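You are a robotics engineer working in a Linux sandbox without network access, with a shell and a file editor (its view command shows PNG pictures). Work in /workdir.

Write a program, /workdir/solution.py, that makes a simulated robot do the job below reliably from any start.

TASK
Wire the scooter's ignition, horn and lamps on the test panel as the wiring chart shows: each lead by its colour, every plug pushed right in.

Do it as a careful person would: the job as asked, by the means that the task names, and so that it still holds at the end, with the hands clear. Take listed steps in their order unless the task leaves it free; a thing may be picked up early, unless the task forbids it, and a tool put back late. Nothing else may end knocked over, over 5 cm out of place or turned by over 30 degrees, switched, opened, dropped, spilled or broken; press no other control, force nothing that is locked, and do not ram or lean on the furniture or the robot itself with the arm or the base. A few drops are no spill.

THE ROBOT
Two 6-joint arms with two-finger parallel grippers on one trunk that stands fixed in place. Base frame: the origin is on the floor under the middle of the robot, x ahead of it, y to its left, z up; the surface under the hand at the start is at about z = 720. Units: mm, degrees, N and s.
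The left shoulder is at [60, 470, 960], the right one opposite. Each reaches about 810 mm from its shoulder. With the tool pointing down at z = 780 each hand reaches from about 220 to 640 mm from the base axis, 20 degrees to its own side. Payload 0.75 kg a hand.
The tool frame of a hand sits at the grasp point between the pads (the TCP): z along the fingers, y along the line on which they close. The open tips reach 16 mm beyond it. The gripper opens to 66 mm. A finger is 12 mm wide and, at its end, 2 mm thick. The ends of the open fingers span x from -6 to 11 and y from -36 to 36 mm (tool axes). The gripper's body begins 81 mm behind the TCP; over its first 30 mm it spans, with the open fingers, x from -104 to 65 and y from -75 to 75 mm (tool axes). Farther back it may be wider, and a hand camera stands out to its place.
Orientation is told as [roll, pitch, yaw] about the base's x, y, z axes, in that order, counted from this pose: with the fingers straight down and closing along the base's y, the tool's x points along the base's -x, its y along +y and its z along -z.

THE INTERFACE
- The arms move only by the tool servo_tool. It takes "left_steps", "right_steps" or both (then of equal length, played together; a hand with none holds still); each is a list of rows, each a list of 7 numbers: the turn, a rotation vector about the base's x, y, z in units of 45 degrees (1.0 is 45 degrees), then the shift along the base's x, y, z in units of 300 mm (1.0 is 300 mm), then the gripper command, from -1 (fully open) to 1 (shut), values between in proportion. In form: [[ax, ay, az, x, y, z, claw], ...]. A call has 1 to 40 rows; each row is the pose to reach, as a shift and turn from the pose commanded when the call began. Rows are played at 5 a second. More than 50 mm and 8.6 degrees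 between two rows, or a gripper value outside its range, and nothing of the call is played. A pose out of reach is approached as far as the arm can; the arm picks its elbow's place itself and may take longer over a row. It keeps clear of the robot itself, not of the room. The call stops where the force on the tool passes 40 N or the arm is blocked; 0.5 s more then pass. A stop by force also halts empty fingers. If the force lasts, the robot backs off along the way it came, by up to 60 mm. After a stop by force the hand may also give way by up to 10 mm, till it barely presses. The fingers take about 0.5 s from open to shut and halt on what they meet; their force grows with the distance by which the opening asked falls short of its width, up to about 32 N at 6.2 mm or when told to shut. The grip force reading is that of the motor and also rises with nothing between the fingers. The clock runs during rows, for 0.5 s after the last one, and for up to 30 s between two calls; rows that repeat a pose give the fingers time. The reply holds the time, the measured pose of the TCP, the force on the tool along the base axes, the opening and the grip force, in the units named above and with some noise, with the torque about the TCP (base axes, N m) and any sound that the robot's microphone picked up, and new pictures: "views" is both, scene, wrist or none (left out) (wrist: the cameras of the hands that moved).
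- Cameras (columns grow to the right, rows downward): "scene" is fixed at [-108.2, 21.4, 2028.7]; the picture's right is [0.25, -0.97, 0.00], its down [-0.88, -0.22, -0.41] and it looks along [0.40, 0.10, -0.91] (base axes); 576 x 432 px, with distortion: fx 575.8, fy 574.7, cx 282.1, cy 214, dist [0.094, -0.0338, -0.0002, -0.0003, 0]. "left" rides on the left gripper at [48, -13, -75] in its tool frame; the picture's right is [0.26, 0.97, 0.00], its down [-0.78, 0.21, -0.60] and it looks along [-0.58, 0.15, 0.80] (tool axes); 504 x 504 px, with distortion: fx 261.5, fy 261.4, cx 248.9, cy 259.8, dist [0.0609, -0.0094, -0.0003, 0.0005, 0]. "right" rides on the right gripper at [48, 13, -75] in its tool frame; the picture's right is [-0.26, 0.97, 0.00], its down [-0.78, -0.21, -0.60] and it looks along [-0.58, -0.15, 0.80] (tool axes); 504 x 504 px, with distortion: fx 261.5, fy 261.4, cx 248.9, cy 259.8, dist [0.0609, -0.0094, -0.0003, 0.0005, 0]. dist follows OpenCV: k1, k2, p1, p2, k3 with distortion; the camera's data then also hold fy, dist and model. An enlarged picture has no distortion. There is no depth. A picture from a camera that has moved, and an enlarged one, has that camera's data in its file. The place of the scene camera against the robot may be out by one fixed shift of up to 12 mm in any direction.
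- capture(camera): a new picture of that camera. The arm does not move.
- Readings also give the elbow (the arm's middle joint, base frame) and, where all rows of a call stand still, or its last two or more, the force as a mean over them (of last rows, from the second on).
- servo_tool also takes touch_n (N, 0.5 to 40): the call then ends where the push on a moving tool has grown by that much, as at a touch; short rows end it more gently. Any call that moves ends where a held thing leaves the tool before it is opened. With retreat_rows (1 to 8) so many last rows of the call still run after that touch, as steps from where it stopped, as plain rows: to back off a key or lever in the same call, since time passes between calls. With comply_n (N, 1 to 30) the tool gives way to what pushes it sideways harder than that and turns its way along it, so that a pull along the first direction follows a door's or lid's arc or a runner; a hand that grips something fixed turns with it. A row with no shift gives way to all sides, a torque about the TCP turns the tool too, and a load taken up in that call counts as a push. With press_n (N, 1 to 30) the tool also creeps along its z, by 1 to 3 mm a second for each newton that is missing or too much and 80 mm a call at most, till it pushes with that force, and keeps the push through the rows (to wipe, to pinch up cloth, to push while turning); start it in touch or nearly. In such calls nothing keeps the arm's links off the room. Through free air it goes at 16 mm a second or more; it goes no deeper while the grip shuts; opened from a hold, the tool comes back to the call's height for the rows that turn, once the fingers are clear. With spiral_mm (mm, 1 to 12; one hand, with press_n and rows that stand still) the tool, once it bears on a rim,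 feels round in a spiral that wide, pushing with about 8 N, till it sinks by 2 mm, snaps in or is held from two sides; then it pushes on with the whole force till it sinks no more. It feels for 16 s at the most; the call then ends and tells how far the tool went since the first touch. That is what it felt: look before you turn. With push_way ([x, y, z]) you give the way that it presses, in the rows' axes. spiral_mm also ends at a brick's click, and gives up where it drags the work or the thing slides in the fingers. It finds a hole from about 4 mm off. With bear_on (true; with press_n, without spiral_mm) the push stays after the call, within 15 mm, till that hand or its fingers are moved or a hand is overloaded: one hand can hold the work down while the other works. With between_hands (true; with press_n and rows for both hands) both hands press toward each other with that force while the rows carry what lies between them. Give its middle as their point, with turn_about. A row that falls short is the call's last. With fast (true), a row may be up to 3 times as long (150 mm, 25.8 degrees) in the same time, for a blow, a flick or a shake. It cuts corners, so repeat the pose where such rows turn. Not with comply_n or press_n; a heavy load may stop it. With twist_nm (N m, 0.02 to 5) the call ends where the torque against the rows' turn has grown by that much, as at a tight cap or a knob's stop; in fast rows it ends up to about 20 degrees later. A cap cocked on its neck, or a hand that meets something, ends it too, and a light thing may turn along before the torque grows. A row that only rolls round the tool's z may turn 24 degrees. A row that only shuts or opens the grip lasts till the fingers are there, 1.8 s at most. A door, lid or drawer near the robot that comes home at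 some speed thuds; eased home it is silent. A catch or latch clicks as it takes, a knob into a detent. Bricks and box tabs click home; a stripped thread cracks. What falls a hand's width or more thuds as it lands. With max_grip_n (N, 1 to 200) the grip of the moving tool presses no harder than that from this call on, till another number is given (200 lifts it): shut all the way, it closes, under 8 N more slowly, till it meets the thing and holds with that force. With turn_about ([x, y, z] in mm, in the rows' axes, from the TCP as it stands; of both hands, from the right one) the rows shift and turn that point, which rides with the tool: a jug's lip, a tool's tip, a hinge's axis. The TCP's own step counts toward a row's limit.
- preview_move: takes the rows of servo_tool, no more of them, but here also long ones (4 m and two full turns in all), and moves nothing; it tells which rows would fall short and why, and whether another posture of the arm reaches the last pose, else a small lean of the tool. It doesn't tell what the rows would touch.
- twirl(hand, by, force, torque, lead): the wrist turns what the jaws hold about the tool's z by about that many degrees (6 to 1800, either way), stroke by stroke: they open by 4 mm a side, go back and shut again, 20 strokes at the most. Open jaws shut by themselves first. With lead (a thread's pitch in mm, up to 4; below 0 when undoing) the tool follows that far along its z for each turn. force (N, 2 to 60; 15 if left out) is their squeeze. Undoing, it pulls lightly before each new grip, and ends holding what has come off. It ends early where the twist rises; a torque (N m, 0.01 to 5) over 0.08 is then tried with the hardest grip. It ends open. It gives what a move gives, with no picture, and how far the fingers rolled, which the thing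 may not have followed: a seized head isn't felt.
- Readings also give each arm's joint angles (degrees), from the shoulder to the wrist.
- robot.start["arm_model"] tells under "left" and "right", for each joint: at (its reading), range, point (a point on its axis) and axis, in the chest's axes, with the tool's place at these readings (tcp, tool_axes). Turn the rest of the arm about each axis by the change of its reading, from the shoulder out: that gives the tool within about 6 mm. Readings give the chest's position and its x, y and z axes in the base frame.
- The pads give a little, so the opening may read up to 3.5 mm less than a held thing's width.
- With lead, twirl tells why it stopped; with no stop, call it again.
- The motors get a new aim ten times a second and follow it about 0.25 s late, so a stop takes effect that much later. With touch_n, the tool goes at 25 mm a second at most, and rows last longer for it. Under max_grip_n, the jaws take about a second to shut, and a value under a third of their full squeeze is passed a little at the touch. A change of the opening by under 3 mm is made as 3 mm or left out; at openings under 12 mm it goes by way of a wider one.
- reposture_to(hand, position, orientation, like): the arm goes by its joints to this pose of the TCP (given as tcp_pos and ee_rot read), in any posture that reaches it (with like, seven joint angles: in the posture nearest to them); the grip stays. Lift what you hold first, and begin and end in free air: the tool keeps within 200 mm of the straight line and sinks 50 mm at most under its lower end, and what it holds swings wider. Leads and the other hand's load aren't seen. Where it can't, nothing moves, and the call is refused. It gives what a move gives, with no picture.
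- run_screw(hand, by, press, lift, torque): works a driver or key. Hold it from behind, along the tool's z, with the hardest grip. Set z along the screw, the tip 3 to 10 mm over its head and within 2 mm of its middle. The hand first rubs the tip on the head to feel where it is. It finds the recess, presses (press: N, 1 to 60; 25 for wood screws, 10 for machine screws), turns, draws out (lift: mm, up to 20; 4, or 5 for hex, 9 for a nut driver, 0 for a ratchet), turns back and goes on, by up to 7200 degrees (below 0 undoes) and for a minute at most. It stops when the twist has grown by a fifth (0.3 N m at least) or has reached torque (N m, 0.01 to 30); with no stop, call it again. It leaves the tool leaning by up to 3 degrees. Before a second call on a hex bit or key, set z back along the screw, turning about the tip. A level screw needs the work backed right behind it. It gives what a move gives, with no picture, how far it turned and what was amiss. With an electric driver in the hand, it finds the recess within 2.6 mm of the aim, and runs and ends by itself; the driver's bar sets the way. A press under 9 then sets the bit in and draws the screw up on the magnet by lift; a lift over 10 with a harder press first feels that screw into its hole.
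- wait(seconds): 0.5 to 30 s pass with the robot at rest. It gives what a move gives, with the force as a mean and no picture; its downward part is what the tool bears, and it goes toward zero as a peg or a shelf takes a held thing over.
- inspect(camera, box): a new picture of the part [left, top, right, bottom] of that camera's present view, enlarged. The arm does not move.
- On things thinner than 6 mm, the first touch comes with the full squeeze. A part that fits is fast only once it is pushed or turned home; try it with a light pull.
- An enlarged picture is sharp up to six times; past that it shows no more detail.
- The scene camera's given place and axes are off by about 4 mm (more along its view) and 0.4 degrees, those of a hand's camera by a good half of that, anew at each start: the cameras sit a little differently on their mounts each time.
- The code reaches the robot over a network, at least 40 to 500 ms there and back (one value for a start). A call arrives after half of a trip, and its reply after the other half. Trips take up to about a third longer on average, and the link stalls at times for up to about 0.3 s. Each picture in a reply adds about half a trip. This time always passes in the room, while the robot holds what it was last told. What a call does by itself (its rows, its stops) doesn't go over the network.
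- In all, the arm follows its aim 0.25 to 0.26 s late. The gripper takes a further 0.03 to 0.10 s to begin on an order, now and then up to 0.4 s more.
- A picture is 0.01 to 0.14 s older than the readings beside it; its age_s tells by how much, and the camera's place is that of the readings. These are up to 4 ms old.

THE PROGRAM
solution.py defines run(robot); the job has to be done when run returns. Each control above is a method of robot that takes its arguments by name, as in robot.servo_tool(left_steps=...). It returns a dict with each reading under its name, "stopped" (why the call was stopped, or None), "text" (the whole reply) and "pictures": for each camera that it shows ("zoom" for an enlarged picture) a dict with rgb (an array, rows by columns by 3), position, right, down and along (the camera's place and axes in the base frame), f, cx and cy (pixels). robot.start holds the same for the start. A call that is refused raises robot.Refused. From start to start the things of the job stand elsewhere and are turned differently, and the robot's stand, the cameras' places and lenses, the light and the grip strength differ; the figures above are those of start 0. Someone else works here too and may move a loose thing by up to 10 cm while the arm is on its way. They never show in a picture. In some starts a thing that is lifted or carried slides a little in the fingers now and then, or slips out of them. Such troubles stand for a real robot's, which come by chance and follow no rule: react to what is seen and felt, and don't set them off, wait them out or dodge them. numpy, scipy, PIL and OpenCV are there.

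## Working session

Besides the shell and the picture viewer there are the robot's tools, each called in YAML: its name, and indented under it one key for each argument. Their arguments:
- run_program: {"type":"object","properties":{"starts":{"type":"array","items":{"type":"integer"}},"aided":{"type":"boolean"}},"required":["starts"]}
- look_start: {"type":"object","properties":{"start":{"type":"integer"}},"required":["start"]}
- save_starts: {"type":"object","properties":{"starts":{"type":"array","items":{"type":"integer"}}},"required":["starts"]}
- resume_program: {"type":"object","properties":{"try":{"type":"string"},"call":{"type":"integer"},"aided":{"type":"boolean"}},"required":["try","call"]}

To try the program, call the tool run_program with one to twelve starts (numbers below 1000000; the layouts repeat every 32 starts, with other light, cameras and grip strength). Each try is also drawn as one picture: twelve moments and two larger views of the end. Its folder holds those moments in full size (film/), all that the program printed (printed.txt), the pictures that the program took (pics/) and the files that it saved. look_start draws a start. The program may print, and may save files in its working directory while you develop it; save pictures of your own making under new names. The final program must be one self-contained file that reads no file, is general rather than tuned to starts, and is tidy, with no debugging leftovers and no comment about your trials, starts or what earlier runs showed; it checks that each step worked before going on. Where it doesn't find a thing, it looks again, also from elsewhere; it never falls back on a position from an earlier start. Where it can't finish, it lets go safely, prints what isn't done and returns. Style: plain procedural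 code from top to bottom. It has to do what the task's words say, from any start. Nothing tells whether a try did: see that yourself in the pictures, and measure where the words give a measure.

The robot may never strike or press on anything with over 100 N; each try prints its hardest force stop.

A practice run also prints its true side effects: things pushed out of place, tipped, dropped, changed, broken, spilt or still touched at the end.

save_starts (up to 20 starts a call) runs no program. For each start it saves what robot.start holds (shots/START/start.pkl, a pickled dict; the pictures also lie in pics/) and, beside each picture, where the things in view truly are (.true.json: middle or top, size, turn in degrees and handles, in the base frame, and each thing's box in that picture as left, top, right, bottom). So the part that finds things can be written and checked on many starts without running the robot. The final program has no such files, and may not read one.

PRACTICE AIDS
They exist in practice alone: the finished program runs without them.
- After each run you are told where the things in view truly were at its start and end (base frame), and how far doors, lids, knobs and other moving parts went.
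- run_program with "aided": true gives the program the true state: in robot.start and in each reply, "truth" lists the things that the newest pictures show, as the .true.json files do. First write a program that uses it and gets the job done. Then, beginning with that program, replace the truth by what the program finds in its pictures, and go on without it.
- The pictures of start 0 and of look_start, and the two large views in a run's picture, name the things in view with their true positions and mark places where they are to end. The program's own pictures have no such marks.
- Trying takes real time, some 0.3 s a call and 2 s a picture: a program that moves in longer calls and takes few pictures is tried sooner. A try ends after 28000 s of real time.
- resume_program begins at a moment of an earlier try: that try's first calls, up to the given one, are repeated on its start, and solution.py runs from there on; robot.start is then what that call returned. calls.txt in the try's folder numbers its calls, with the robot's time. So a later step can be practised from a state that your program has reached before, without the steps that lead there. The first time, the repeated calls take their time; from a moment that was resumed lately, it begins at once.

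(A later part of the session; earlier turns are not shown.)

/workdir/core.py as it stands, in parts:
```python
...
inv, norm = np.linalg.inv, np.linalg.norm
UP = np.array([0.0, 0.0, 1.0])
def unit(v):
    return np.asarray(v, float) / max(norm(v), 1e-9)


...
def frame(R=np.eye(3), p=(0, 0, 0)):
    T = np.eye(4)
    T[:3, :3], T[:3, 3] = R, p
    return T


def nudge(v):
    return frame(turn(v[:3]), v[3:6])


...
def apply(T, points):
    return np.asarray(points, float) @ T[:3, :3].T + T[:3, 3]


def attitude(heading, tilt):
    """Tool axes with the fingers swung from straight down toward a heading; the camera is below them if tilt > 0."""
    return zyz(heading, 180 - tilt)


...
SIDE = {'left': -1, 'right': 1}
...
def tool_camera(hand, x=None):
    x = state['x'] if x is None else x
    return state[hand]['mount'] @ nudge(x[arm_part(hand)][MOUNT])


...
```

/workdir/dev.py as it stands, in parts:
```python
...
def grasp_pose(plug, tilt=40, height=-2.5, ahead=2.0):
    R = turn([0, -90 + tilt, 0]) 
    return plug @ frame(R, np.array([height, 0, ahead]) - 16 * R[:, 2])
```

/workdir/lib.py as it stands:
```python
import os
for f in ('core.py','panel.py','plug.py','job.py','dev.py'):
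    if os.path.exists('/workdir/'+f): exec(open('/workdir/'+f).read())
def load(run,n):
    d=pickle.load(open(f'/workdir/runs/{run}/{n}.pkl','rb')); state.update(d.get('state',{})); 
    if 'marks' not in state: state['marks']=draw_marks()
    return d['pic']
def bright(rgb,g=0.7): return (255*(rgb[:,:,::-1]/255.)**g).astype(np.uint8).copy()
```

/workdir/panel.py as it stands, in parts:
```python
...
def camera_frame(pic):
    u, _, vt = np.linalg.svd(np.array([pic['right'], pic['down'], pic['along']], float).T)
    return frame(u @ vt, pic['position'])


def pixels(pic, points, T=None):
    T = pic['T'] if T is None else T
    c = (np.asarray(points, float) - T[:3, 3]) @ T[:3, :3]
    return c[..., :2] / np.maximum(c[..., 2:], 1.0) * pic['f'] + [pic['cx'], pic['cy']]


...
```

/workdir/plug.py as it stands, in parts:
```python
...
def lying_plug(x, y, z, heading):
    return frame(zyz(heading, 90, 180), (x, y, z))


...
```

```bash
cd /workdir; cat runs/010*/printed.txt | cut -c1-220; cat runs/010*/calls.txt | head -30 | cut -c1-200
```

```text
band [0.2  0.57 0.34 0.15 0.18 0.08]
marks 25
seen tcp [-13.45  86.73 179.77] q [-34.9  18.2  86.4   0.   75.8 -34.8] miss [ -0.77   1.05   2.46  -3.45  -3.27 -10.23] F [-3.1  3.6  0.1] gap 65.9 t 10.3 
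marks 20
seen tcp [-18.82  43.15  92.12] q [-50.9  25.2  98.1  32.6  54.2 -91.7] miss [ 0.49 -0.41  0.32  1.18  3.15  2.12] F [ 1.3 -0.9  1.6] gap 65.9 t 13.7 
marks 13
seen tcp [-8.93 19.   62.82] q [ -60.4   36.4   97.5   63.8   59.7 -123.2] miss [-0.3  -0.37 -0.36  1.07 -1.    2.82] F [-1.4  3.4  0.6] gap 65.9 t 16.1 
marks 16
seen tcp [-8.82 20.96 50.63] q [ -58.7   36.5   96.9   58.8   56.6 -119.4] miss [-0.15 -0.14  0.3   1.18  0.96  0.63] F [-1.8  3.9  2.3] gap 65.9 t 17.6 
19.3 read [ 0.15  1.76  0.34 -0.05 -0.78  0.07] cam [ 0.19  1.72  0.28 -0.1  -0.79  0.18] n 8 pnp [27.74 30.81 26.48] pnp-cam [-0.1  -0.45 -0.08] pnp-read [ 0.28 -0.53  0.4 ] age 0.037
20.5 read [ 0.35  1.57  0.03  0.04 -0.61  0.31] cam [ 0.35  1.53  0.1   0.11 -0.61  0.21] n 7 pnp [28.16 30.6  27.03] pnp-cam [-0.04 -0.48 -0.14] pnp-read [-0.03 -0.26  0.05] age 0.045
21.8 read [ 0.43  1.39 -0.11 -0.12 -0.44  0.27] cam [ 0.38  1.35 -0.08 -0.19 -0.42  0.24] n 8 pnp [26.98 30.12 26.71] pnp-cam [ 0.41 -0.21 -0.  ] pnp-read [-0.12 -0.41  0.06] age 0.017
23.1 read [ 0.47  1.27 -0.35 -0.01 -0.25  0.21] cam [ 0.45  1.2  -0.26 -0.02 -0.29  0.16] n 8 pnp [26.58 29.08 26.91] pnp-cam [ 0.24 -0.35  0.01] pnp-read [-0.09 -0.35  0.16] age 0.035
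24.4 read [ 0.39  1.07 -0.47 -0.01 -0.1   0.24] cam [ 0.35  1.02 -0.41 -0.08 -0.11  0.24] n 8 pnp [25.02 27.7  26.57] pnp-cam [ 0.51 -0.12 -0.18] pnp-read [-0.04 -0.2  -0.17] age 0.017
25.7 read [ 0.32  0.91 -0.5   0.13 -0.11  0.1 ] cam [ 0.29  0.86 -0.46  0.07 -0.08  0.11] n 9 pnp [23.34 26.14 26.04] pnp-cam [ 0.22 -0.23 -0.17] pnp-read [-0.14 -0.17 -0.  ] age 0.022
27.1 read [ 0.46  0.81 -0.57 -0.13 -0.34  0.37] cam [ 0.44  0.72 -0.41 -0.08 -0.4   0.23] n 10 pnp [21.77 25.27 24.12] pnp-cam [ 0.12 -0.43  0.05] pnp-read [-0.22 -0.21  0.16] age 0.038
28.4 read [ 0.38  0.63 -0.46 -0.07 -0.18  0.32] cam [ 0.34  0.6  -0.39  0.04 -0.26  0.2 ] n 11 pnp [19.66 24.88 23.1 ] pnp-cam [ 0.08 -0.06  0.11] pnp-read [-0.05 -0.4   0.15] age 0.026
29.8 read [ 0.28  0.48 -0.37  0.17 -0.09 -0.19] cam [ 0.23  0.4  -0.28  0.08 -0.17 -0.03] n 11 pnp [17.39 24.16 21.83] pnp-cam [ 0.31 -0.08 -0.11] pnp-read [-0.41 -0.29 -0.16] age 0.041
31.1 read [ 0.31  0.35 -0.58  0.12 -0.07  0.15] cam [ 0.29  0.27 -0.4   0.19 -0.15  0.01] n 12 pnp [16.73 23.1  21.42] pnp-cam [ 0.31 -0.17 -0.04] pnp-read [-0.07  0.08 -0.12] age 0.047
32.5 read [ 0.32  0.33 -0.63 -0.35  0.08  0.38] cam [ 0.28  0.27 -0.53 -0.31  0.02  0.29] n 13 pnp [13.74 22.98 18.94] pnp-cam [ 0.33 -0.02  0.11] pnp-read [-0.05 -0.24  0.19] age 0.019
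33.8 read [ 0.43  0.12 -0.33 -0.04 -0.3   0.14] cam [ 0.38  0.09 -0.29 -0.08 -0.24  0.08] n 13 pnp [12.44 22.8  17.05] pnp-cam [ 0.32 -0.21 -0.06] pnp-read [-0.11 -0.2   0.09] age 0.044
35.2 read [ 0.44  0.09 -0.37  0.15 -0.14 -0.13] cam [ 0.41  0.07 -0.34  0.18 -0.15 -0.17] n 14 pnp [11.35 22.75 15.67] pnp-cam [ 0.11  0.03 -0.07] pnp-read [-0.03 -0.15 -0.01] age 0.016
36.5 read [ 0.26  0.32 -0.18  0.08 -0.36 -0.02] cam [ 0.2   0.25 -0.1   0.04 -0.33 -0.11] n 14 pnp [10.95 22.82 15.06] pnp-cam [ 0.46 -0.07  0.03] pnp-read [-0.16 -0.08  0.19] age 0.032
38.0 read [ 0.16  0.5  -0.06 -0.09 -0.46  0.35] cam [ 0.21  0.41  0.02 -0.14 -0.49  0.39] n 13 pnp [11.4  23.82 14.9 ] pnp-cam [ 0.09 -0.11 -0.14] pnp-read [0.09 0.34 0.17] age 0.031
39.4 read [ 0.09  0.65  0.02 -0.04 -0.53  0.19] cam [ 0.08  0.56  0.13  0.04 -0.61  0.15] n 13 pnp [12.67 23.77 15.7 ] pnp-cam [ 0.21 -0.08 -0.18] pnp-read [ 0.14 -0.09  0.14] age 0.023
40.7 read [ 0.08  0.73  0.21 -0.17 -0.7   0.29] cam [ 0.09  0.69  0.26 -0.12 -0.7   0.24] n 14 pnp [13.75 25.06 15.84] pnp-cam [ 0.38  0.   -0.31] pnp-read [ 0.47  0.23 -0.12] age 0.045
42.1 read [ 0.11  0.96 -0.11 -0.22 -0.3   0.27] cam [ 0.06  0.84 -0.11 -0.26 -0.34  0.3 ] n 12 pnp [16.07 25.1  18.83] pnp-cam [ 0.24  0.09 -0.26] pnp-read [ 0.1  -0.68  0.63] age 0.037
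43.5 read [ 0.    1.03 -0.04 -0.28 -0.44  0.22] cam [-0.07  1.01 -0.08 -0.34 -0.42  0.2 ] n 12 pnp [16.91 24.99 19.53] pnp-cam [ 0.36  0.15 -0.14] pnp-read [ 0.04 -0.47  0.12] age 0.016
44.9 read [ 0.12  1.22 -0.   -0.43 -0.59  0.43] cam [ 0.05  1.12  0.09 -0.44 -0.55  0.36] n 11 pnp [18.43 26.73 19.88] pnp-cam [ 0.4  -0.07 -0.09] pnp-read [-0.16 -0.15  0.38] age 0.028
46.2 read [ 0.06  1.29  0.16 -0.21 -0.47  0.45] cam [-0.01  1.26  0.06 -0.23 -0.34  0.32] n 11 pnp [20.41 27.59 22.01] pnp-cam [ 0.33 -0.06 -0.08] pnp-read [ 0.34 -0.67  0.76] age 0.033
47.5 read [ 0.02  1.48 -0.21 -0.43 -0.28  0.49] cam [ 0.02  1.4  -0.05 -0.35 -0.4   0.4 ] n 9 pnp [22.21 27.53 23.52] pnp-cam [ 0.19 -0.32  0.07] pnp-read [-0.   -0.15  0.06] age 0.022
48.8 read [ 0.11  1.56  0.   -0.38 -0.54  0.4 ] cam [ 0.06  1.48  0.03 -0.4  -0.5   0.38] n 9 pnp [23.98 28.69 24.28] pnp-cam [ 0.32 -0.14 -0.27] pnp-read [ 0.02 -0.34  0.2 ] age 0.037
50.1 read [ 0.02  1.67  0.13  0.11 -0.67 -0.1 ] cam [-0.04  1.61  0.18  0.16 -0.67 -0.19] n 8 pnp [26.26 28.52 26.1 ] pnp-cam [ 0.31 -0.12 -0.12] pnp-read [ 0.09 -0.44  0.31] age 0.026
51.5 read [ 0.02  1.77 -0.03 -0.01 -0.36  0.04] cam [ 0.02  1.74 -0.12 -0.08 -0.3   0.13] n 6 pnp [28.24 29.55 28.73] pnp-cam [-0.08 -0.3  -0.14] pnp-read [ 0.06 -0.53  0.41] age 0.047
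52.8 read [ 0.22  0.13 -0.73 -0.02  0.2   0.56]
53.7 read [ 0.19  1.82 -0.09 -0.59 -0.27  0.54]
54.6 read [ 0.33  0.14 -0.4   0.16 -0.16  0.09]
55.5 read [ 0.17  1.58  0.35 -0.47 -0.62  0.19]
56.5 read [ 0.07  0.18 -0.33  0.04  0.04  0.22]
57.4 read [ 0.16  1.6   0.48 -0.51 -0.72 -0.11]
58.3 read [ 0.27  0.12 -0.44  0.16 -0.    0.01]
59.2 read [ 0.28  1.55  0.58  0.02 -0.91 -0.23]
60.1 read [ 0.24  1.59  0.26 -0.1  -0.77  0.18]
61.1 read [ 0.21  1.61  0.3  -0.12 -0.88  0.22]
62.0 read [ 0.2   1.63  0.08 -0.22 -0.75  0.5 ]
63.0 read [ 0.17  1.71 -0.19 -0.24 -0.31  0.53]
63.8 read [ 0.13  1.66 -0.3  -0.37 -0.33  0.72]
64.8 read [ 0.18  1.68 -0.38 -0.45 -0.39  0.8 ]
65.7 read [ 0.16  1.73 -0.41 -0.43 -0.38  0.79]
66.7 read [ 0.09  1.78 -0.36 -0.38 -0.37  0.68]
67.6 read [ 0.11  1.71 -0.31 -0.33 -0.46  0.67]
68.6 read [ 0.11  1.72 -0.4  -0.42 -0.36  0.71]
69.6 read [ 0.1   1.68 -0.38 -0.38 -0.43  0.7 ]
70.5 read [ 0.1   1.69 -0.47 -0.46 -0.33  0.74]
1 0.1 s inspect
2 1.8 s servo_tool
3 3.3 s servo_tool
4 4.8 s servo_tool
5 8.3 s servo_tool
6 10.3 s servo_tool
7 10.5 s inspect
8 13.7 s servo_tool
9 13.9 s inspect
10 16.1 s servo_tool
11 16.3 s inspect
12 17.6 s servo_tool
13 17.9 s inspect
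14 19.3 s servo_tool
15 19.5 s inspect
16 20.5 s servo_tool
17 20.8 s inspect
18 21.8 s servo_tool
19 22.1 s inspect
20 23.1 s servo_tool
21 23.3 s inspect
22 24.4 s servo_tool
23 24.6 s inspect
24 25.7 s servo_tool
25 25.9 s inspect
26 27.1 s servo_tool
27 27.4 s inspect
28 28.4 s servo_tool
29 28.7 s inspect
30 29.8 s servo_tool
```

```bash
cd /workdir; ls shots/7 shots/7/pics; python3 - <<'EOF'
import json,glob
d=json.load(open(glob.glob('shots/7/pics/*left*.true.json')[0]))
for t in (d if isinstance(d,list) else d.get('things',d)): print(t)
EOF
python3 - <<'EOF'
exec(open('/workdir/lib.py').read())
a=load('008_start7','up'); b=load('008_start7','shut')
im=np.hstack([cv2.resize(bright(p['rgb'])[110:470,90:300],None,fx=3,fy=3,interpolation=cv2.INTER_CUBIC) for p in (a,b)])
cv2.imwrite('/workdir/tmp/m.png',im); print(a['f'],a['cx'],a['cy'])
EOF
```

```text
shots/7:
pics
start.pkl

shots/7/pics:
000_left.json
000_left.png
000_left.true.json
000_right.json
000_right.png
000_right.true.json
000_scene.json
000_scene.png
000_scene.true.json
{'name': 'red lead', 'centre': [520.0, 468.0, 735.0], 'corners': [[544.0, 407.0, 739.0], [538.0, 514.0, 734.0], [503.0, 511.0, 734.0], [496.0, 407.0, 739.0]], 'top_z': 739.0, 'box': [265, 238, 327, 273]}
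{'name': 'red plug', 'centre': [496.0, 385.0, 739.0], 'size': [14.0, 14.0, 49.0], 'yaw': 0.0, 'tilt': 90, 'foot_top_z': [731.0, 746.0], 'box': [245, 229, 274, 242]}
{'name': 'red plug', 'centre': [544.0, 385.0, 739.0], 'size': [14.0, 14.0, 49.0], 'yaw': 0.0, 'tilt': 90, 'foot_top_z': [731.0, 746.0], 'box': [237, 253, 265, 264]}
{'name': 'yellow lead', 'centre': [430.0, 468.0, 735.0], 'corners': [[454.0, 407.0, 739.0], [447.0, 513.0, 734.0], [413.0, 511.0, 734.0], [406.0, 407.0, 739.0]], 'top_z': 739.0, 'box': [283, 186, 357, 231]}
{'name': 'yellow plug', 'centre': [406.0, 385.0, 739.0], 'size': [14.0, 14.0, 49.0], 'yaw': 0.0, 'tilt': 90, 'foot_top_z': [731.0, 746.0], 'box': [263, 175, 296, 190]}
{'name': 'yellow plug', 'centre': [454.0, 385.0, 739.0], 'size': [14.0, 14.0, 49.0], 'yaw': 0.0, 'tilt': 90, 'foot_top_z': [731.0, 746.0], 'box': [253, 206, 284, 219]}
{'name': 'white lead', 'centre': [339.0, 468.0, 735.0], 'corners': [[364.0, 407.0, 739.0], [353.0, 515.0, 734.0], [321.0, 513.0, 734.0], [316.0, 407.0, 739.0]], 'top_z': 739.0, 'box': [307, 116, 396, 176]}
{'name': 'white plug', 'centre': [316.0, 385.0, 739.0], 'size': [14.0, 14.0, 49.0], 'yaw': 0.0, 'tilt': 90, 'foot_top_z': [731.0, 746.0], 'box': [288, 103, 326, 122]}
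{'name': 'white plug', 'centre': [364.0, 385.0, 739.0], 'size': [14.0, 14.0, 49.0], 'yaw': 0.0, 'tilt': 90, 'foot_top_z': [731.0, 746.0], 'box': [274, 144, 308, 162]}
{'name': 'green lead', 'centre': [519.0, -200.0, 735.0], 'corners': [[540.0, -242.0, 734.0], [542.0, -139.0, 739.0], [495.0, -139.0, 739.0], [503.0, -244.0, 734.0]], 'top_z': 739.0}
{'name': 'green plug', 'centre': [494.0, -116.0, 739.0], 'size': [14.0, 14.0, 49.0], 'yaw': 0.0, 'tilt': 90, 'foot_top_z': [731.0, 746.0]}
{'name': 'green plug', 'centre': [542.0, -116.0, 739.0], 'size': [14.0, 14.0, 49.0], 'yaw': 0.0, 'tilt': 90, 'foot_top_z': [731.0, 746.0]}
{'name': 'blue lead', 'centre': [429.0, -200.0, 735.0], 'corners': [[447.0, -245.0, 734.0], [452.0, -139.0, 739.0], [405.0, -139.0, 739.0], [412.0, -244.0, 734.0]], 'top_z': 739.0}
{'name': 'blue plug', 'centre': [404.0, -116.0, 739.0], 'size': [14.0, 14.0, 49.0], 'yaw': 0.0, 'tilt': 90, 'foot_top_z': [731.0, 746.0]}
{'name': 'blue plug', 'centre': [452.0, -116.0, 739.0], 'size': [14.0, 14.0, 49.0], 'yaw': 0.0, 'tilt': 90, 'foot_top_z': [731.0, 746.0]}
{'name': 'purple lead', 'centre': [338.0, -200.0, 735.0], 'corners': [[355.0, -244.0, 734.0], [362.0, -139.0, 739.0], [315.0, -139.0, 739.0], [320.0, -246.0, 734.0]], 'top_z': 739.0}
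666.8 199.7 375.5
```

View /workdir/tmp/m.png

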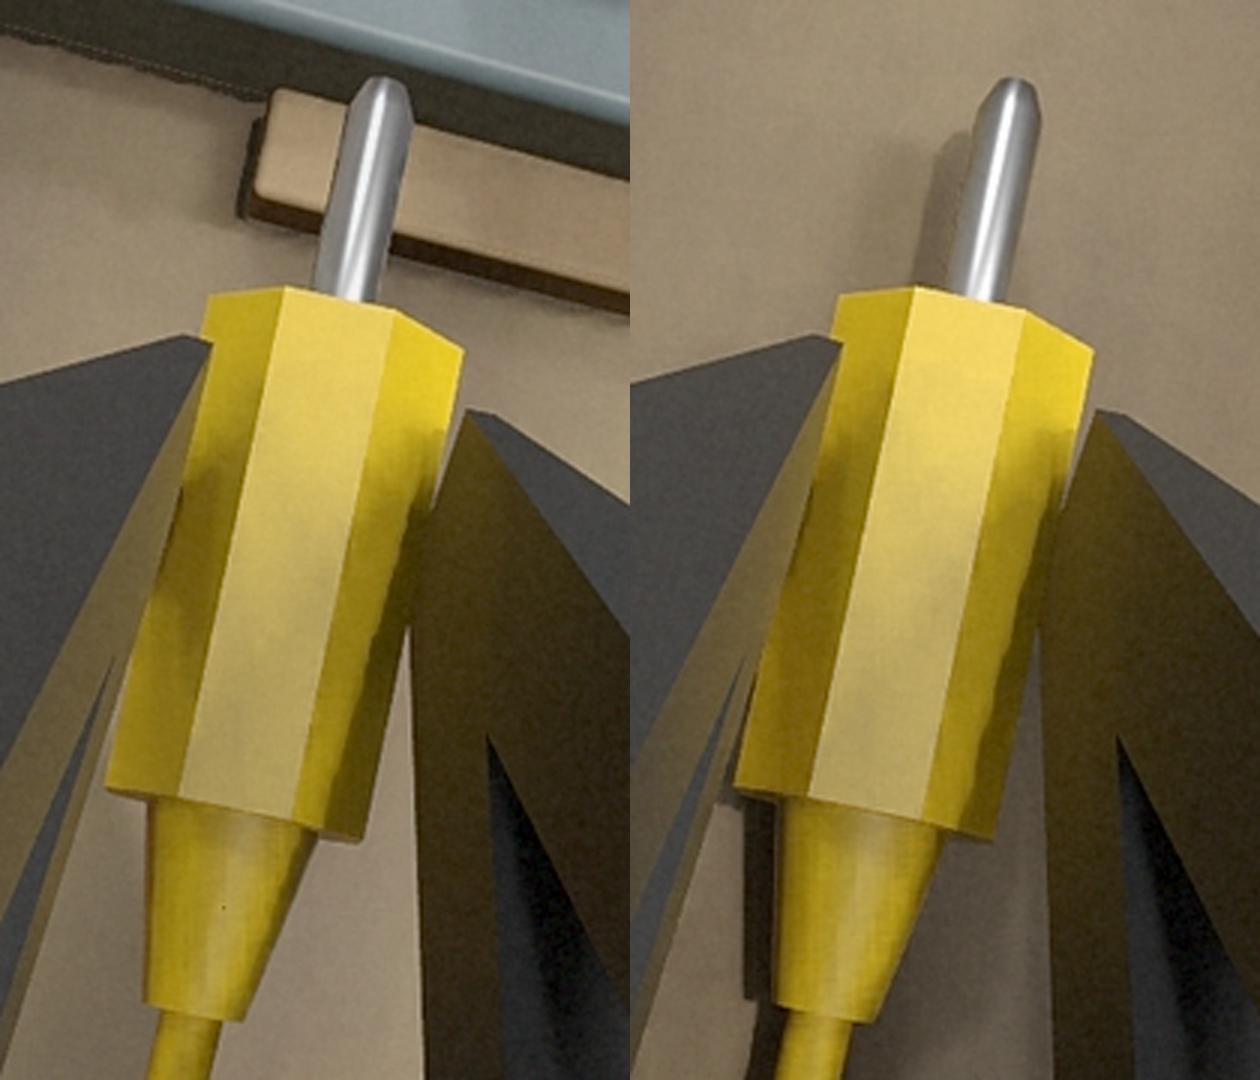

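```bash
cd /workdir; cat > t5.py <<'EOF'
exec(open('/workdir/lib.py').read())
from scipy.optimize import least_squares
from scipy.ndimage import map_coordinates
# manual points on 'up' (3x crop offsets 90,110)
pic=load('008_start7','up')
def uv(x,y): return np.array([(x+.5)/3-.5+90,(y+.5)/3-.5+110])
front=[uv(210,296),uv(288,287),uv(392,309),uv(463,351)]
back=[uv(105,787),uv(180,790),uv(292,812),uv(362,838)]
r=7/np.cos(np.radians(22.5))
C=tool_camera('left')
def corner(a,z): return [r*np.cos(np.radians(a)),r*np.sin(np.radians(a)),z]
G=grasp_pose(np.eye(4)); P0=inv(G)
print(pixels(pic,apply(P0,[corner(a,12.5) for a in (-67.5,-22.5,22.5,67.5)]),C))
def res(v):
    P=P0@nudge(v[:6]); B=v[6]
    return np.r_[(pixels(pic,apply(P,[corner(a,B) for a in (-67.5,-22.5,22.5,67.5)]),C)-front).ravel(),(pixels(pic,apply(P,[corner(a,-B) for a in (-67.5,-22.5,22.5,67.5)]),C)-back).ravel()]
s=least_squares(res,np.r_[np.zeros(6),12.5]); print(s.x,s.fun)
P=P0@nudge(s.x[:6])
for z in (24,25,26,27,28,29,-20,-21,-22,-23,-24): print(z,(pixels(pic,apply(P,[0,0,z]),C)-[90,110]+.5)*3-.5, 'mm per px3', norm(apply(P,[0,0,z])-C[:3,3])/pic['f']/3)
print(inv(P)@C)
EOF
python3 t5.py
```

```text
[[159.56 200.51]
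 [192.07 198.85]
 [232.79 209.24]
 [253.84 224.34]]
[ -0.34  -3.07  -7.01 -13.31   1.15   2.12  13.73] [ 0.28  0.59 -0.37 -0.5   0.76 -0.16 -0.83  0.07  0.04 -0.77 -0.09  0.25 -0.32  0.56  0.53 -0.04]
24 [368.17 172.98] mm per px3 0.059708193588665054
25 [371.57 156.65] mm per px3 0.0599182718365392
26 [374.96 140.36] mm per px3 0.06013177211918252
27 [378.34 124.1 ] mm per px3 0.06034865811738623
28 [381.72 107.89] mm per px3 0.06056889346029878
29 [385.09  91.71] mm per px3 0.06079244174649398
-20 [210.63 930.07] mm per px3 0.05435172525086839
-21 [206.86 948.2 ] mm per px3 0.05432743434204546
-22 [203.08 966.38] mm per px3 0.05430773431743052
-23 [199.29 984.6 ] mm per px3 0.05429263017441654
-24 [ 195.49 1002.87] mm per px3 0.05428212574945176
[[  0.06  -0.12  -0.99 108.56]
 [  0.98   0.2    0.03   1.39]
 [  0.2   -0.97   0.13 -25.78]
 [  0.     0.     0.     1.  ]]
```

```bash
cd /workdir; cat > fit.py <<'EOF'
def plug_lines(eye, D):
    """Points on the plug's edges that an eye at this place in the plug's frame sees, with a second point along each edge,
    and the side on which the plug lies (1 left, -1 right of the edge, 0 both)."""
    R, B, tip, pin, c0, c1, tail = D
    angles = np.radians(np.arange(8) * 45.0)
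    normals = np.c_[np.cos(angles), np.sin(angles), np.zeros(8)]
    corners = R / np.cos(np.pi / 8) * np.c_[np.cos(angles + np.pi / 8), np.sin(angles + np.pi / 8), np.zeros(8)]
    facing = normals @ eye - R > 0.06 * norm(eye)
    lines = []
    for i in range(8):
        if facing[i] or facing[(i + 1) % 8]:
            lines.append((corners[i] - B * UP, corners[i] + B * UP, 8, 0))
        for end in (-1, 1):
            if facing[i]:
                lines.append((corners[i - 1] + end * B * UP, corners[i] + end * B * UP, 3, 1))
    side = unit(np.cross(UP, eye)); front = unit(eye * [1, 1, 0])
    hidden = max(0, B - eye[2]) / norm(eye[:2]) * (R + 0.5) + 1
    hidden2 = max(0, B + eye[2]) / norm(eye[:2]) * (R + 0.5) + 1
    for s in (-1, 1):
        lines.append((s * pin * side + (B + hidden) * UP, s * pin * side + (tip - 3) * UP, 6, 2))
        lines.append((s * (c0 + (c1 - c0) * hidden2 / (tail - B)) * side - (B + hidden2) * UP, s * c1 * side - tail * UP, 4, 3))
    e = np.sign(eye[2] - tip)
    lines.append((tip * UP - 0.7 * side - e * front, tip * UP + 0.7 * side - e * front, 2, 4))
    return lines
EOF
cat > t6.py <<'EOF'
exec(open('/workdir/lib.py').read()); exec(open('/workdir/fit.py').read())
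from scipy.optimize import least_squares
from scipy.ndimage import map_coordinates
def samples(P,D,T,eye=None):
    eye=apply(inv(P),T[:3,3]) if eye is None else eye
    X=[];Y=[];K=[]
    for a,b,n,k in plug_lines(eye,D):
        for s in (np.arange(n)+.5)/n: X.append(a+(b-a)*s); Y.append(a+(b-a)*s+unit(b-a)*.5); K.append(k)
    return apply(P,X),apply(P,Y),np.array(K),eye
def measure(pic,P,D,reach):
    X,Y,K,eye=samples(P,D,pic['T']); u=pixels(pic,X); t=pixels(pic,Y)-u; t/=norm(t,axis=1)[:,None]; n=t[:,::-1]*[1,-1]
    sc=pic['f']/norm(P[:3,3]-pic['T'][:3,3]); off=np.arange(-np.ceil(reach*sc)-1,np.ceil(reach*sc)+1.1,.5)
    g=u[:,None,None]+n[:,None,None]*off[None,:,None,None]+t[:,None,None]*np.linspace(-.6,.6,5)[None,None,:,None]*sc
    im=np.sqrt(pic['rgb'].astype(np.float32))
    pr=np.stack([map_coordinates(im[...,c],[g[...,1],g[...,0]],order=1) for c in range(3)],-1).mean(2)
    from scipy.ndimage import gaussian_filter1d
    gr=norm(gaussian_filter1d(pr,1.5,axis=1,order=1),axis=2)
    i=(gr*np.exp(-.5*(off/(reach*sc))**2))[:,1:-1].argmax(1)+1; r=np.arange(len(i)); a,b,c=gr[r,i-1],gr[r,i],gr[r,i+1]
    d=off[i]+.5*np.clip(.5*(a-c)/(a-2*b+c-1e-9),-1,1)
    return u+n*d[:,None],n,eye,b
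pics=[load('008_start7',n) for n in ('hover','down')]
up=load('008_start7','up'); up['T']=tool_camera('left')
D=np.array([6.5,12.6,27.5,2,4.3,2.5,22.5])
def fit(pic,P,D,free,reaches):
    for reach in reaches:
        m,n,eye,st=measure(pic,P,D,reach)
        def res(v):
            D2=D.copy(); D2[free]+=v[6:]
            X=samples(P@nudge(v[:6]),D2,None,eye)[0]
            return np.r_[((pixels(pic,X)-m)*n).sum(1),v*.02]
        s=least_squares(res,np.zeros(6+len(free)),loss='cauchy',f_scale=.5); P=P@nudge(s.x[:6]); D=D.copy(); D[free]+=s.x[6:]
    print('D',D,'rms',np.median(abs(s.fun)),'P',P[:3,3],P[:3,2],P[:3,0])
    im=cv2.resize(bright(pic['rgb']),None,fx=4,fy=4,interpolation=cv2.INTER_CUBIC)
    u=pixels(pic,samples(P,D,None,eye)[0])
    for a,b in zip(u,m): cv2.circle(im,tuple(((a+.5)*4).astype(int)),2,(0,0,255),-1); cv2.circle(im,tuple(((b+.5)*4).astype(int)),1,(255,0,0),-1)
    c=((pixels(pic,P[:3,3])+.5)*4).astype(int)
    return P,im[max(0,c[1]-700):max(0,c[1]-700)+1400,c[0]-250:c[0]+250]
P0=inv(grasp_pose(np.eye(4)))@nudge([-0.34,-3.07,-7.01,-6,1.15,1])
ims=[fit(up,P0,D,[1,2,3,4,5],[2,1.5,1,.7,.5,.5])[1]]
for p in pics: ims.append(fit(p,lying_plug(21,253,-25.5,-90),D,[1,2,3,4,5],[3,2,1.5,1,.7,.7])[1])
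cv2.imwrite('tmp/m.png',np.hstack(ims))
EOF
python3 t6.py
```

```text
D [ 6.5  12.84 26.91  1.12  4.4   2.65 22.5 ] rms 0.30683359768950025 P [-3.09  0.61 17.7 ] [0.75 0.02 0.66] [ 0.65 -0.17 -0.74]
D [ 6.5  12.46 25.04  0.72  4.34  2.36 22.5 ] rms 0.08220630678566682 P [ 20.56 252.92 -27.52] [-0.   -1.   -0.01] [ 0.1  -0.01  1.  ]
D [ 6.5  12.46 25.13  0.72  4.4   2.37 22.5 ] rms 0.09142676409599589 P [ 20.51 252.85 -28.29] [-0.   -1.   -0.01] [ 0.09 -0.01  1.  ]
```

View /workdir/tmp/m.png

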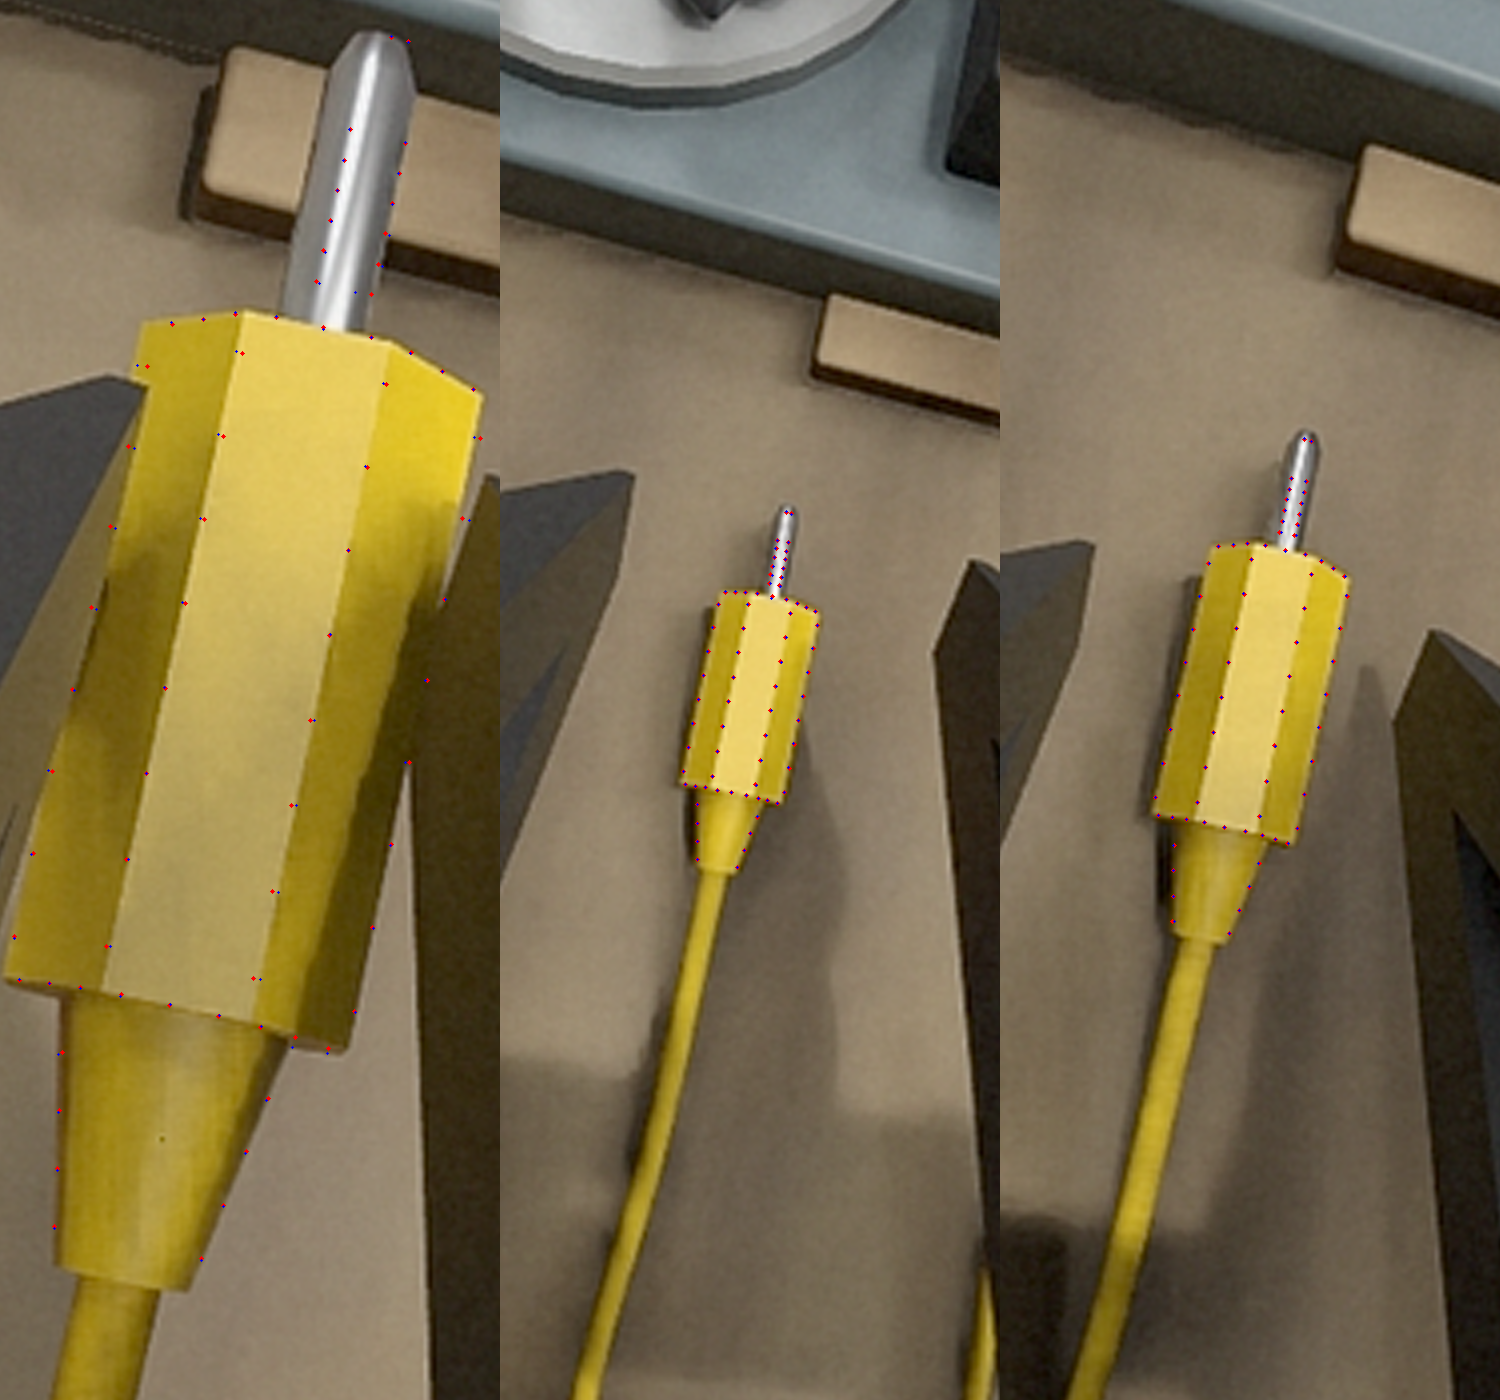

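```bash
cd /workdir; cat > t7.py <<'EOF'
exec(open('/workdir/lib.py').read())
import json
ims=[]
for s in (0,1,2,3,4,7):
  for h in SIDE:
    d=pickle.load(open(f'shots/{s}/start.pkl','rb')); p=d['pictures'][h]
    if s==0: print({k:v for k,v in p.items() if k!='rgb'}, d[h+'_finger_gap'])
    ims.append(cv2.resize(bright(p['rgb'],.5)[140:340,90:420],None,fx=2,fy=2,interpolation=cv2.INTER_CUBIC))
cv2.imwrite('tmp/m.png',np.vstack([np.hstack(ims[i:i+2]) for i in range(0,8,2)]))
EOF
python3 t7.py
```

```text
{'position': array([ 284.3,  408.4, 1114.5]), 'right': array([-0.26,  0.97,  0.01]), 'down': array([0.78, 0.21, 0.59]), 'along': array([ 0.57,  0.15, -0.81]), 'f': 261.5, 'cx': 248.9, 'cy': 259.8, 'fy': 261.4, 'dist': array([ 0.06, -0.01, -0.  ,  0.  ,  0.  ]), 'model': 'radial', 'age_s': 0.053} 66.0
{'position': array([ 241.3,   14.9, 1071.4]), 'right': array([ 0.25,  0.97, -0.02]), 'down': array([ 0.78, -0.19,  0.59]), 'along': array([ 0.57, -0.16, -0.8 ]), 'f': 261.5, 'cx': 248.9, 'cy': 259.8, 'fy': 261.4, 'dist': array([ 0.06, -0.01, -0.  ,  0.  ,  0.  ]), 'model': 'radial', 'age_s': 0.038} 66.0
```

View /workdir/tmp/m.png

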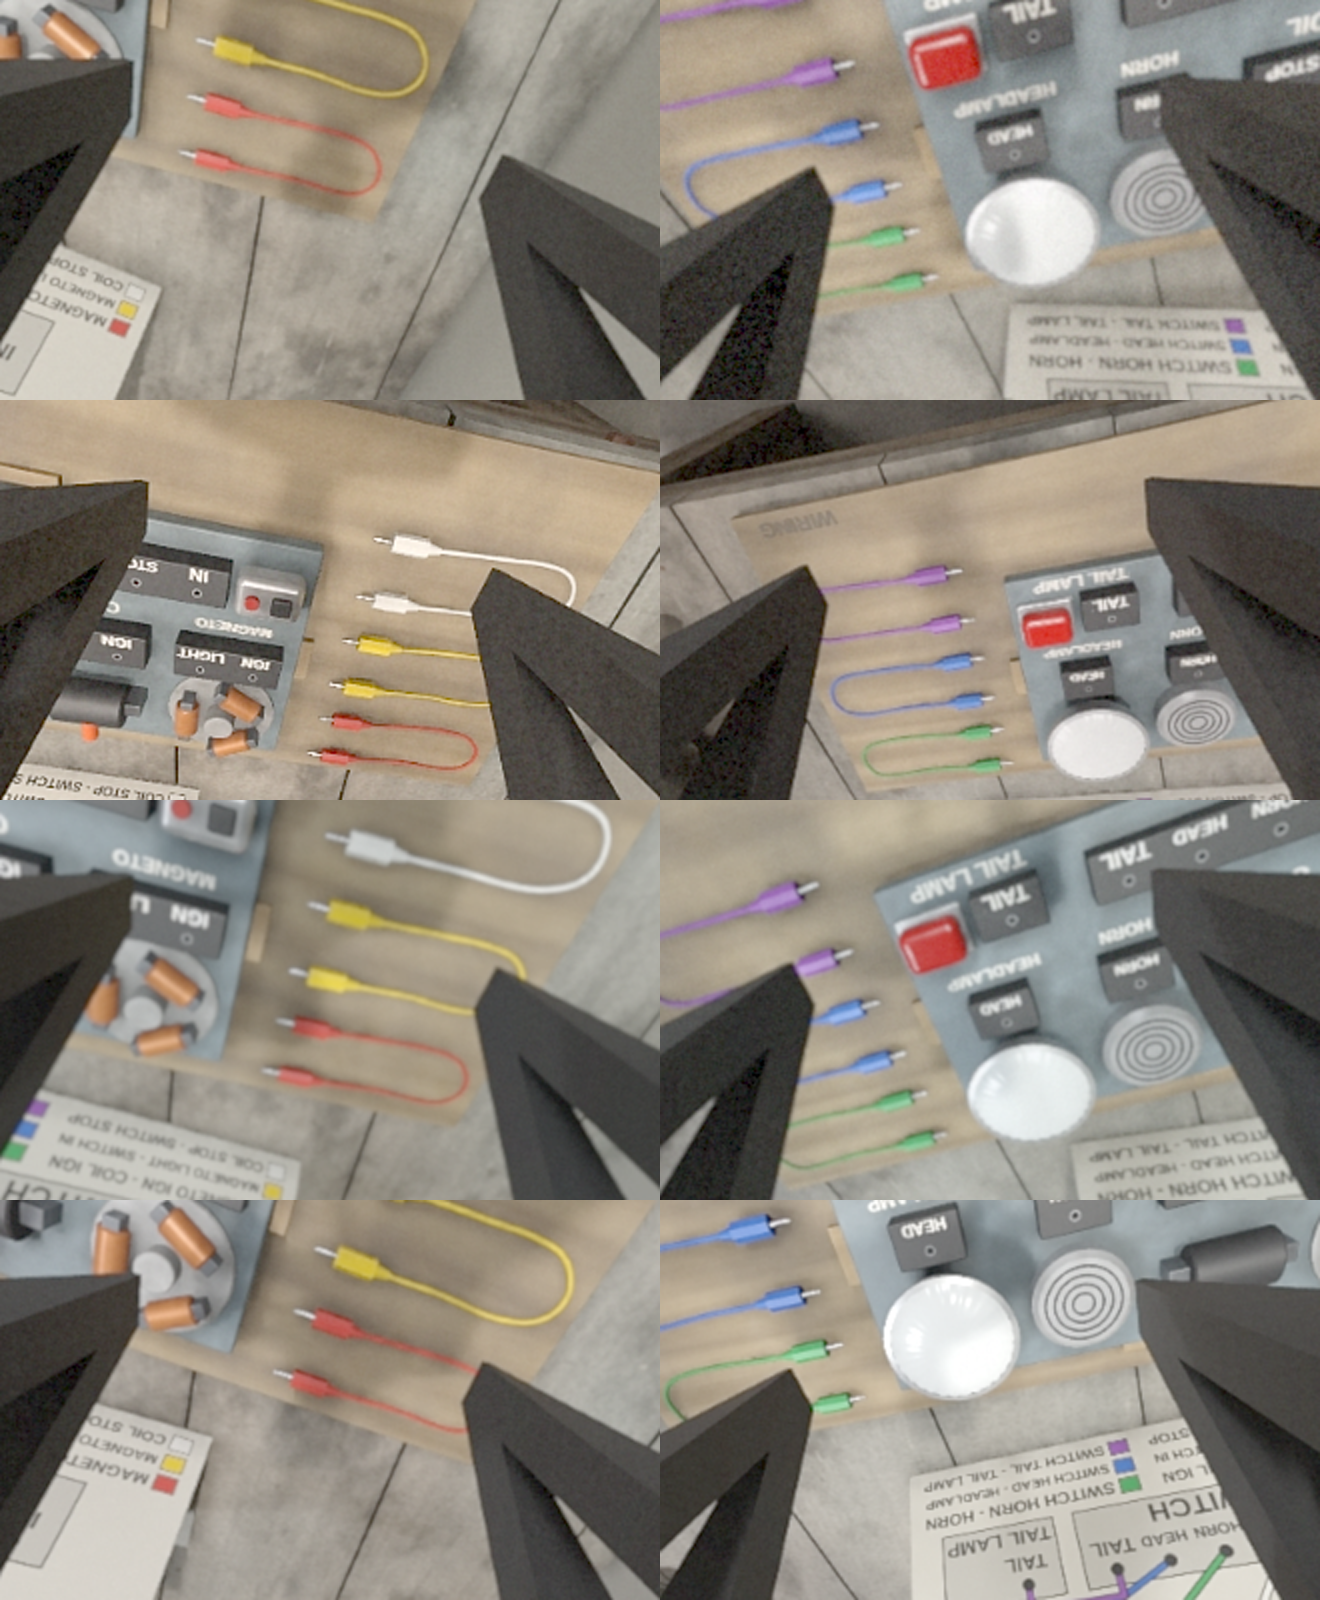

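```bash
cd /workdir; cat > t8.py <<'EOF'
exec(open('/workdir/lib.py').read())
from scipy.optimize import least_squares
from scipy.ndimage import map_coordinates, gaussian_filter1d
def getpic(s,h):
    d=pickle.load(open(f'shots/{s}/start.pkl','rb')); p=d['pictures'][h]
    K=np.array([[p['f'],0,p['cx']],[0,p['fy'],p['cy']],[0,0,1]]); K2=np.array([[270,0,252],[0,270,252],[0,0,1.]])
    R=Rotation.from_euler('xyz',d[h+'_ee_rot'],degrees=True).as_matrix()@attitude(0,0)
    M=inv(frame(R,d[h+'_tcp_pos']))@camera_frame(p)
    return dict(rgb=cv2.undistort(p['rgb'],K,np.array(p['dist']),None,K2),f=270,cx=252,cy=252,M=M),K,p
def mount(hand):
    right, along = unit([-0.256 * SIDE[hand], 0.9667, 0]), unit([-0.5768, -0.1528 * SIDE[hand], 0.8025])
    return frame(np.c_[right, np.cross(along, right), along], [47.7, 12.65 * SIDE[hand], -75.25])
pic,K,p=getpic(1,'left')
for uv in [(163.3,180.3),(163.3,197.3),(336.3,224.3),(325.8,244.8)]:
    r=mount('left')[:3,:3]@np.r_[cv2.undistortPoints(np.array([[uv]]),K,np.array(p['dist']))[0,0],1]; o=mount('left')[:3,3]
    print(o+r*(16-o[2])/r[2])
# shape: apex(x,y), corner(x,y), top dir (dx,dy per -z), low dir
S0=np.array([5,33.5,-5,33,0.15,0.4,-0.15,0.03])
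def lines(S):
    out=[]
    for s in (-1,1):
        A=np.array([S[0],s*S[1],16]);B=np.array([S[2],s*S[3],16])
        A0=A+22*np.array([S[4],s*S[5],-1]);B0=B+22*np.array([S[6],s*S[7],-1])
        for a,b,n in ((A0,A,8),(A,B,4),(B,B0,8)):
            for t in np.linspace(.15,.85,n): out.append((a+(b-a)*t,unit(b-a)*s))
    out=np.array(out); return out[:,0],out[:,0]+out[:,1]
def measure(pic,T,S,reach):
    X,Y=lines(S);u=pixels(pic,X,T);t=pixels(pic,Y,T)-u;t/=norm(t,axis=1)[:,None];n=t[:,::-1]*[1,-1]
    off=np.arange(-reach-1,reach+1.1,.5)
    g=u[:,None,None]+n[:,None,None]*off[None,:,None,None]+t[:,None,None]*np.linspace(-1,1,3)[None,None,:,None]
    pr=map_coordinates(pic['g'],[g[...,1],g[...,0]],order=1).mean(2)
    gr=-gaussian_filter1d(pr,1.5,axis=1,order=1)
    i=(gr*np.exp(-.5*(off/reach)**2))[:,1:-1].argmax(1)+1;r=np.arange(len(i));a,b,c=gr[r,i-1],gr[r,i],gr[r,i+1]
    return u+n*(off[i]+.5*np.clip(.5*(a-c)/(a-2*b+c-1e-9),-1,1))[:,None],n,b
data=[]
for s in range(32):
    for h in SIDE:
        pic=getpic(s,h)[0];pic['g']=np.minimum(pic['rgb'].astype(np.float32).mean(2),90);pic['h']=h;data.append(pic)
def coarse(pic,S):
    X,Y=lines(S);T=mount(pic['h']);u=pixels(pic,X,T);t=pixels(pic,Y,T)-u;t/=norm(t,axis=1)[:,None];n=t[:,::-1]*[1,-1]
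    sh=np.stack(np.mgrid[-6:6.1:.5,-6:6.1:.5,-6:6.1:1.5],-1).reshape(-1,3)@T[:3,:3].T
    U=pixels(pic,X[None]-sh[:,None],T);g=cv2.GaussianBlur(pic['g'],(0,0),1)
    f=lambda U:map_coordinates(g,[U[...,1],U[...,0]],order=1)
    sc=(f(U-2.5*n)-f(U+2.5*n)).mean(1);return sh[sc.argmax()]
S=S0.copy()
for it in range(3):
    sh=np.array([coarse(p,S) for p in data])
    for reach in (4,2):
        ms=[measure(p,frame(p=s)@mount(p['h']),S,reach) for p,s in zip(data,sh)]
        def res(v):
            X=lines(v[:8])[0];d=v[8:].reshape(-1,3)
            return np.r_[np.concatenate([((pixels(p,X-s,mount(p['h']))-m[0])*m[1]).sum(1)*np.clip(m[2]/4,0,1) for p,s,m in zip(data,d,ms)]),d.mean(0)[[0,2]]*[30,0]]
        r=least_squares(res,np.r_[S,sh.ravel()],loss='soft_l1',f_scale=.4,max_nfev=8);S=r.x[:8];sh=r.x[8:].reshape(-1,3)
    print(S.round(3),np.median(abs(r.fun)),sh[::2].mean(0),sh[1::2].mean(0),sh.std(0))
print(np.mean([p['M'][:3,3] for p in data[::2]],0),np.std([p['M'][:3,3] for p in data[::2]],0))
ims=[]
for p,s in list(zip(data,sh))[:8]:
    im=cv2.resize(bright(p['rgb'],.5),None,fx=3,fy=3,interpolation=cv2.INTER_CUBIC)
    for u in pixels(p,lines(S)[0]-s,mount(p['h'])): cv2.circle(im,tuple(((u+.5)*3).astype(int)),2,(0,0,255),-1)
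    ims.append(im[420:900,330:1200])
cv2.imwrite('tmp/m.png',np.vstack([np.hstack(ims[i:i+2]) for i in range(0,8,2)]))
EOF
time python3 t8.py
```

```text
[  8.07 -33.28  16.  ]
[  1.67 -32.9   16.  ]
[ 7.65 33.4  16.  ]
[-2.23 33.57 16.  ]
[ 4.53 33.7  -5.58 33.49  0.14  0.66 -0.33  0.08] 0.22733105271093612 [-3.75  0.15 -1.72] [-4.02  0.34 -0.61] [2.01 1.25 2.3 ]
[ 7.36 33.69 -3.06 33.6   0.15  0.63 -0.36  0.1 ] 0.17295979783454107 [-0.99  0.09 -1.58] [-1.22  0.39 -0.63] [2.03 1.26 2.43]
[ 8.48 33.67 -1.93 33.57  0.15  0.63 -0.36  0.1 ] 0.17197598620965132 [ 0.1   0.1  -1.52] [-0.13  0.38 -0.57] [2.03 1.25 2.43]
[ 47.65 -12.57 -75.33] [0.36 0.39 0.14]
real	0m27.741s
user	0m32.624s
sys	0m0.648s
```

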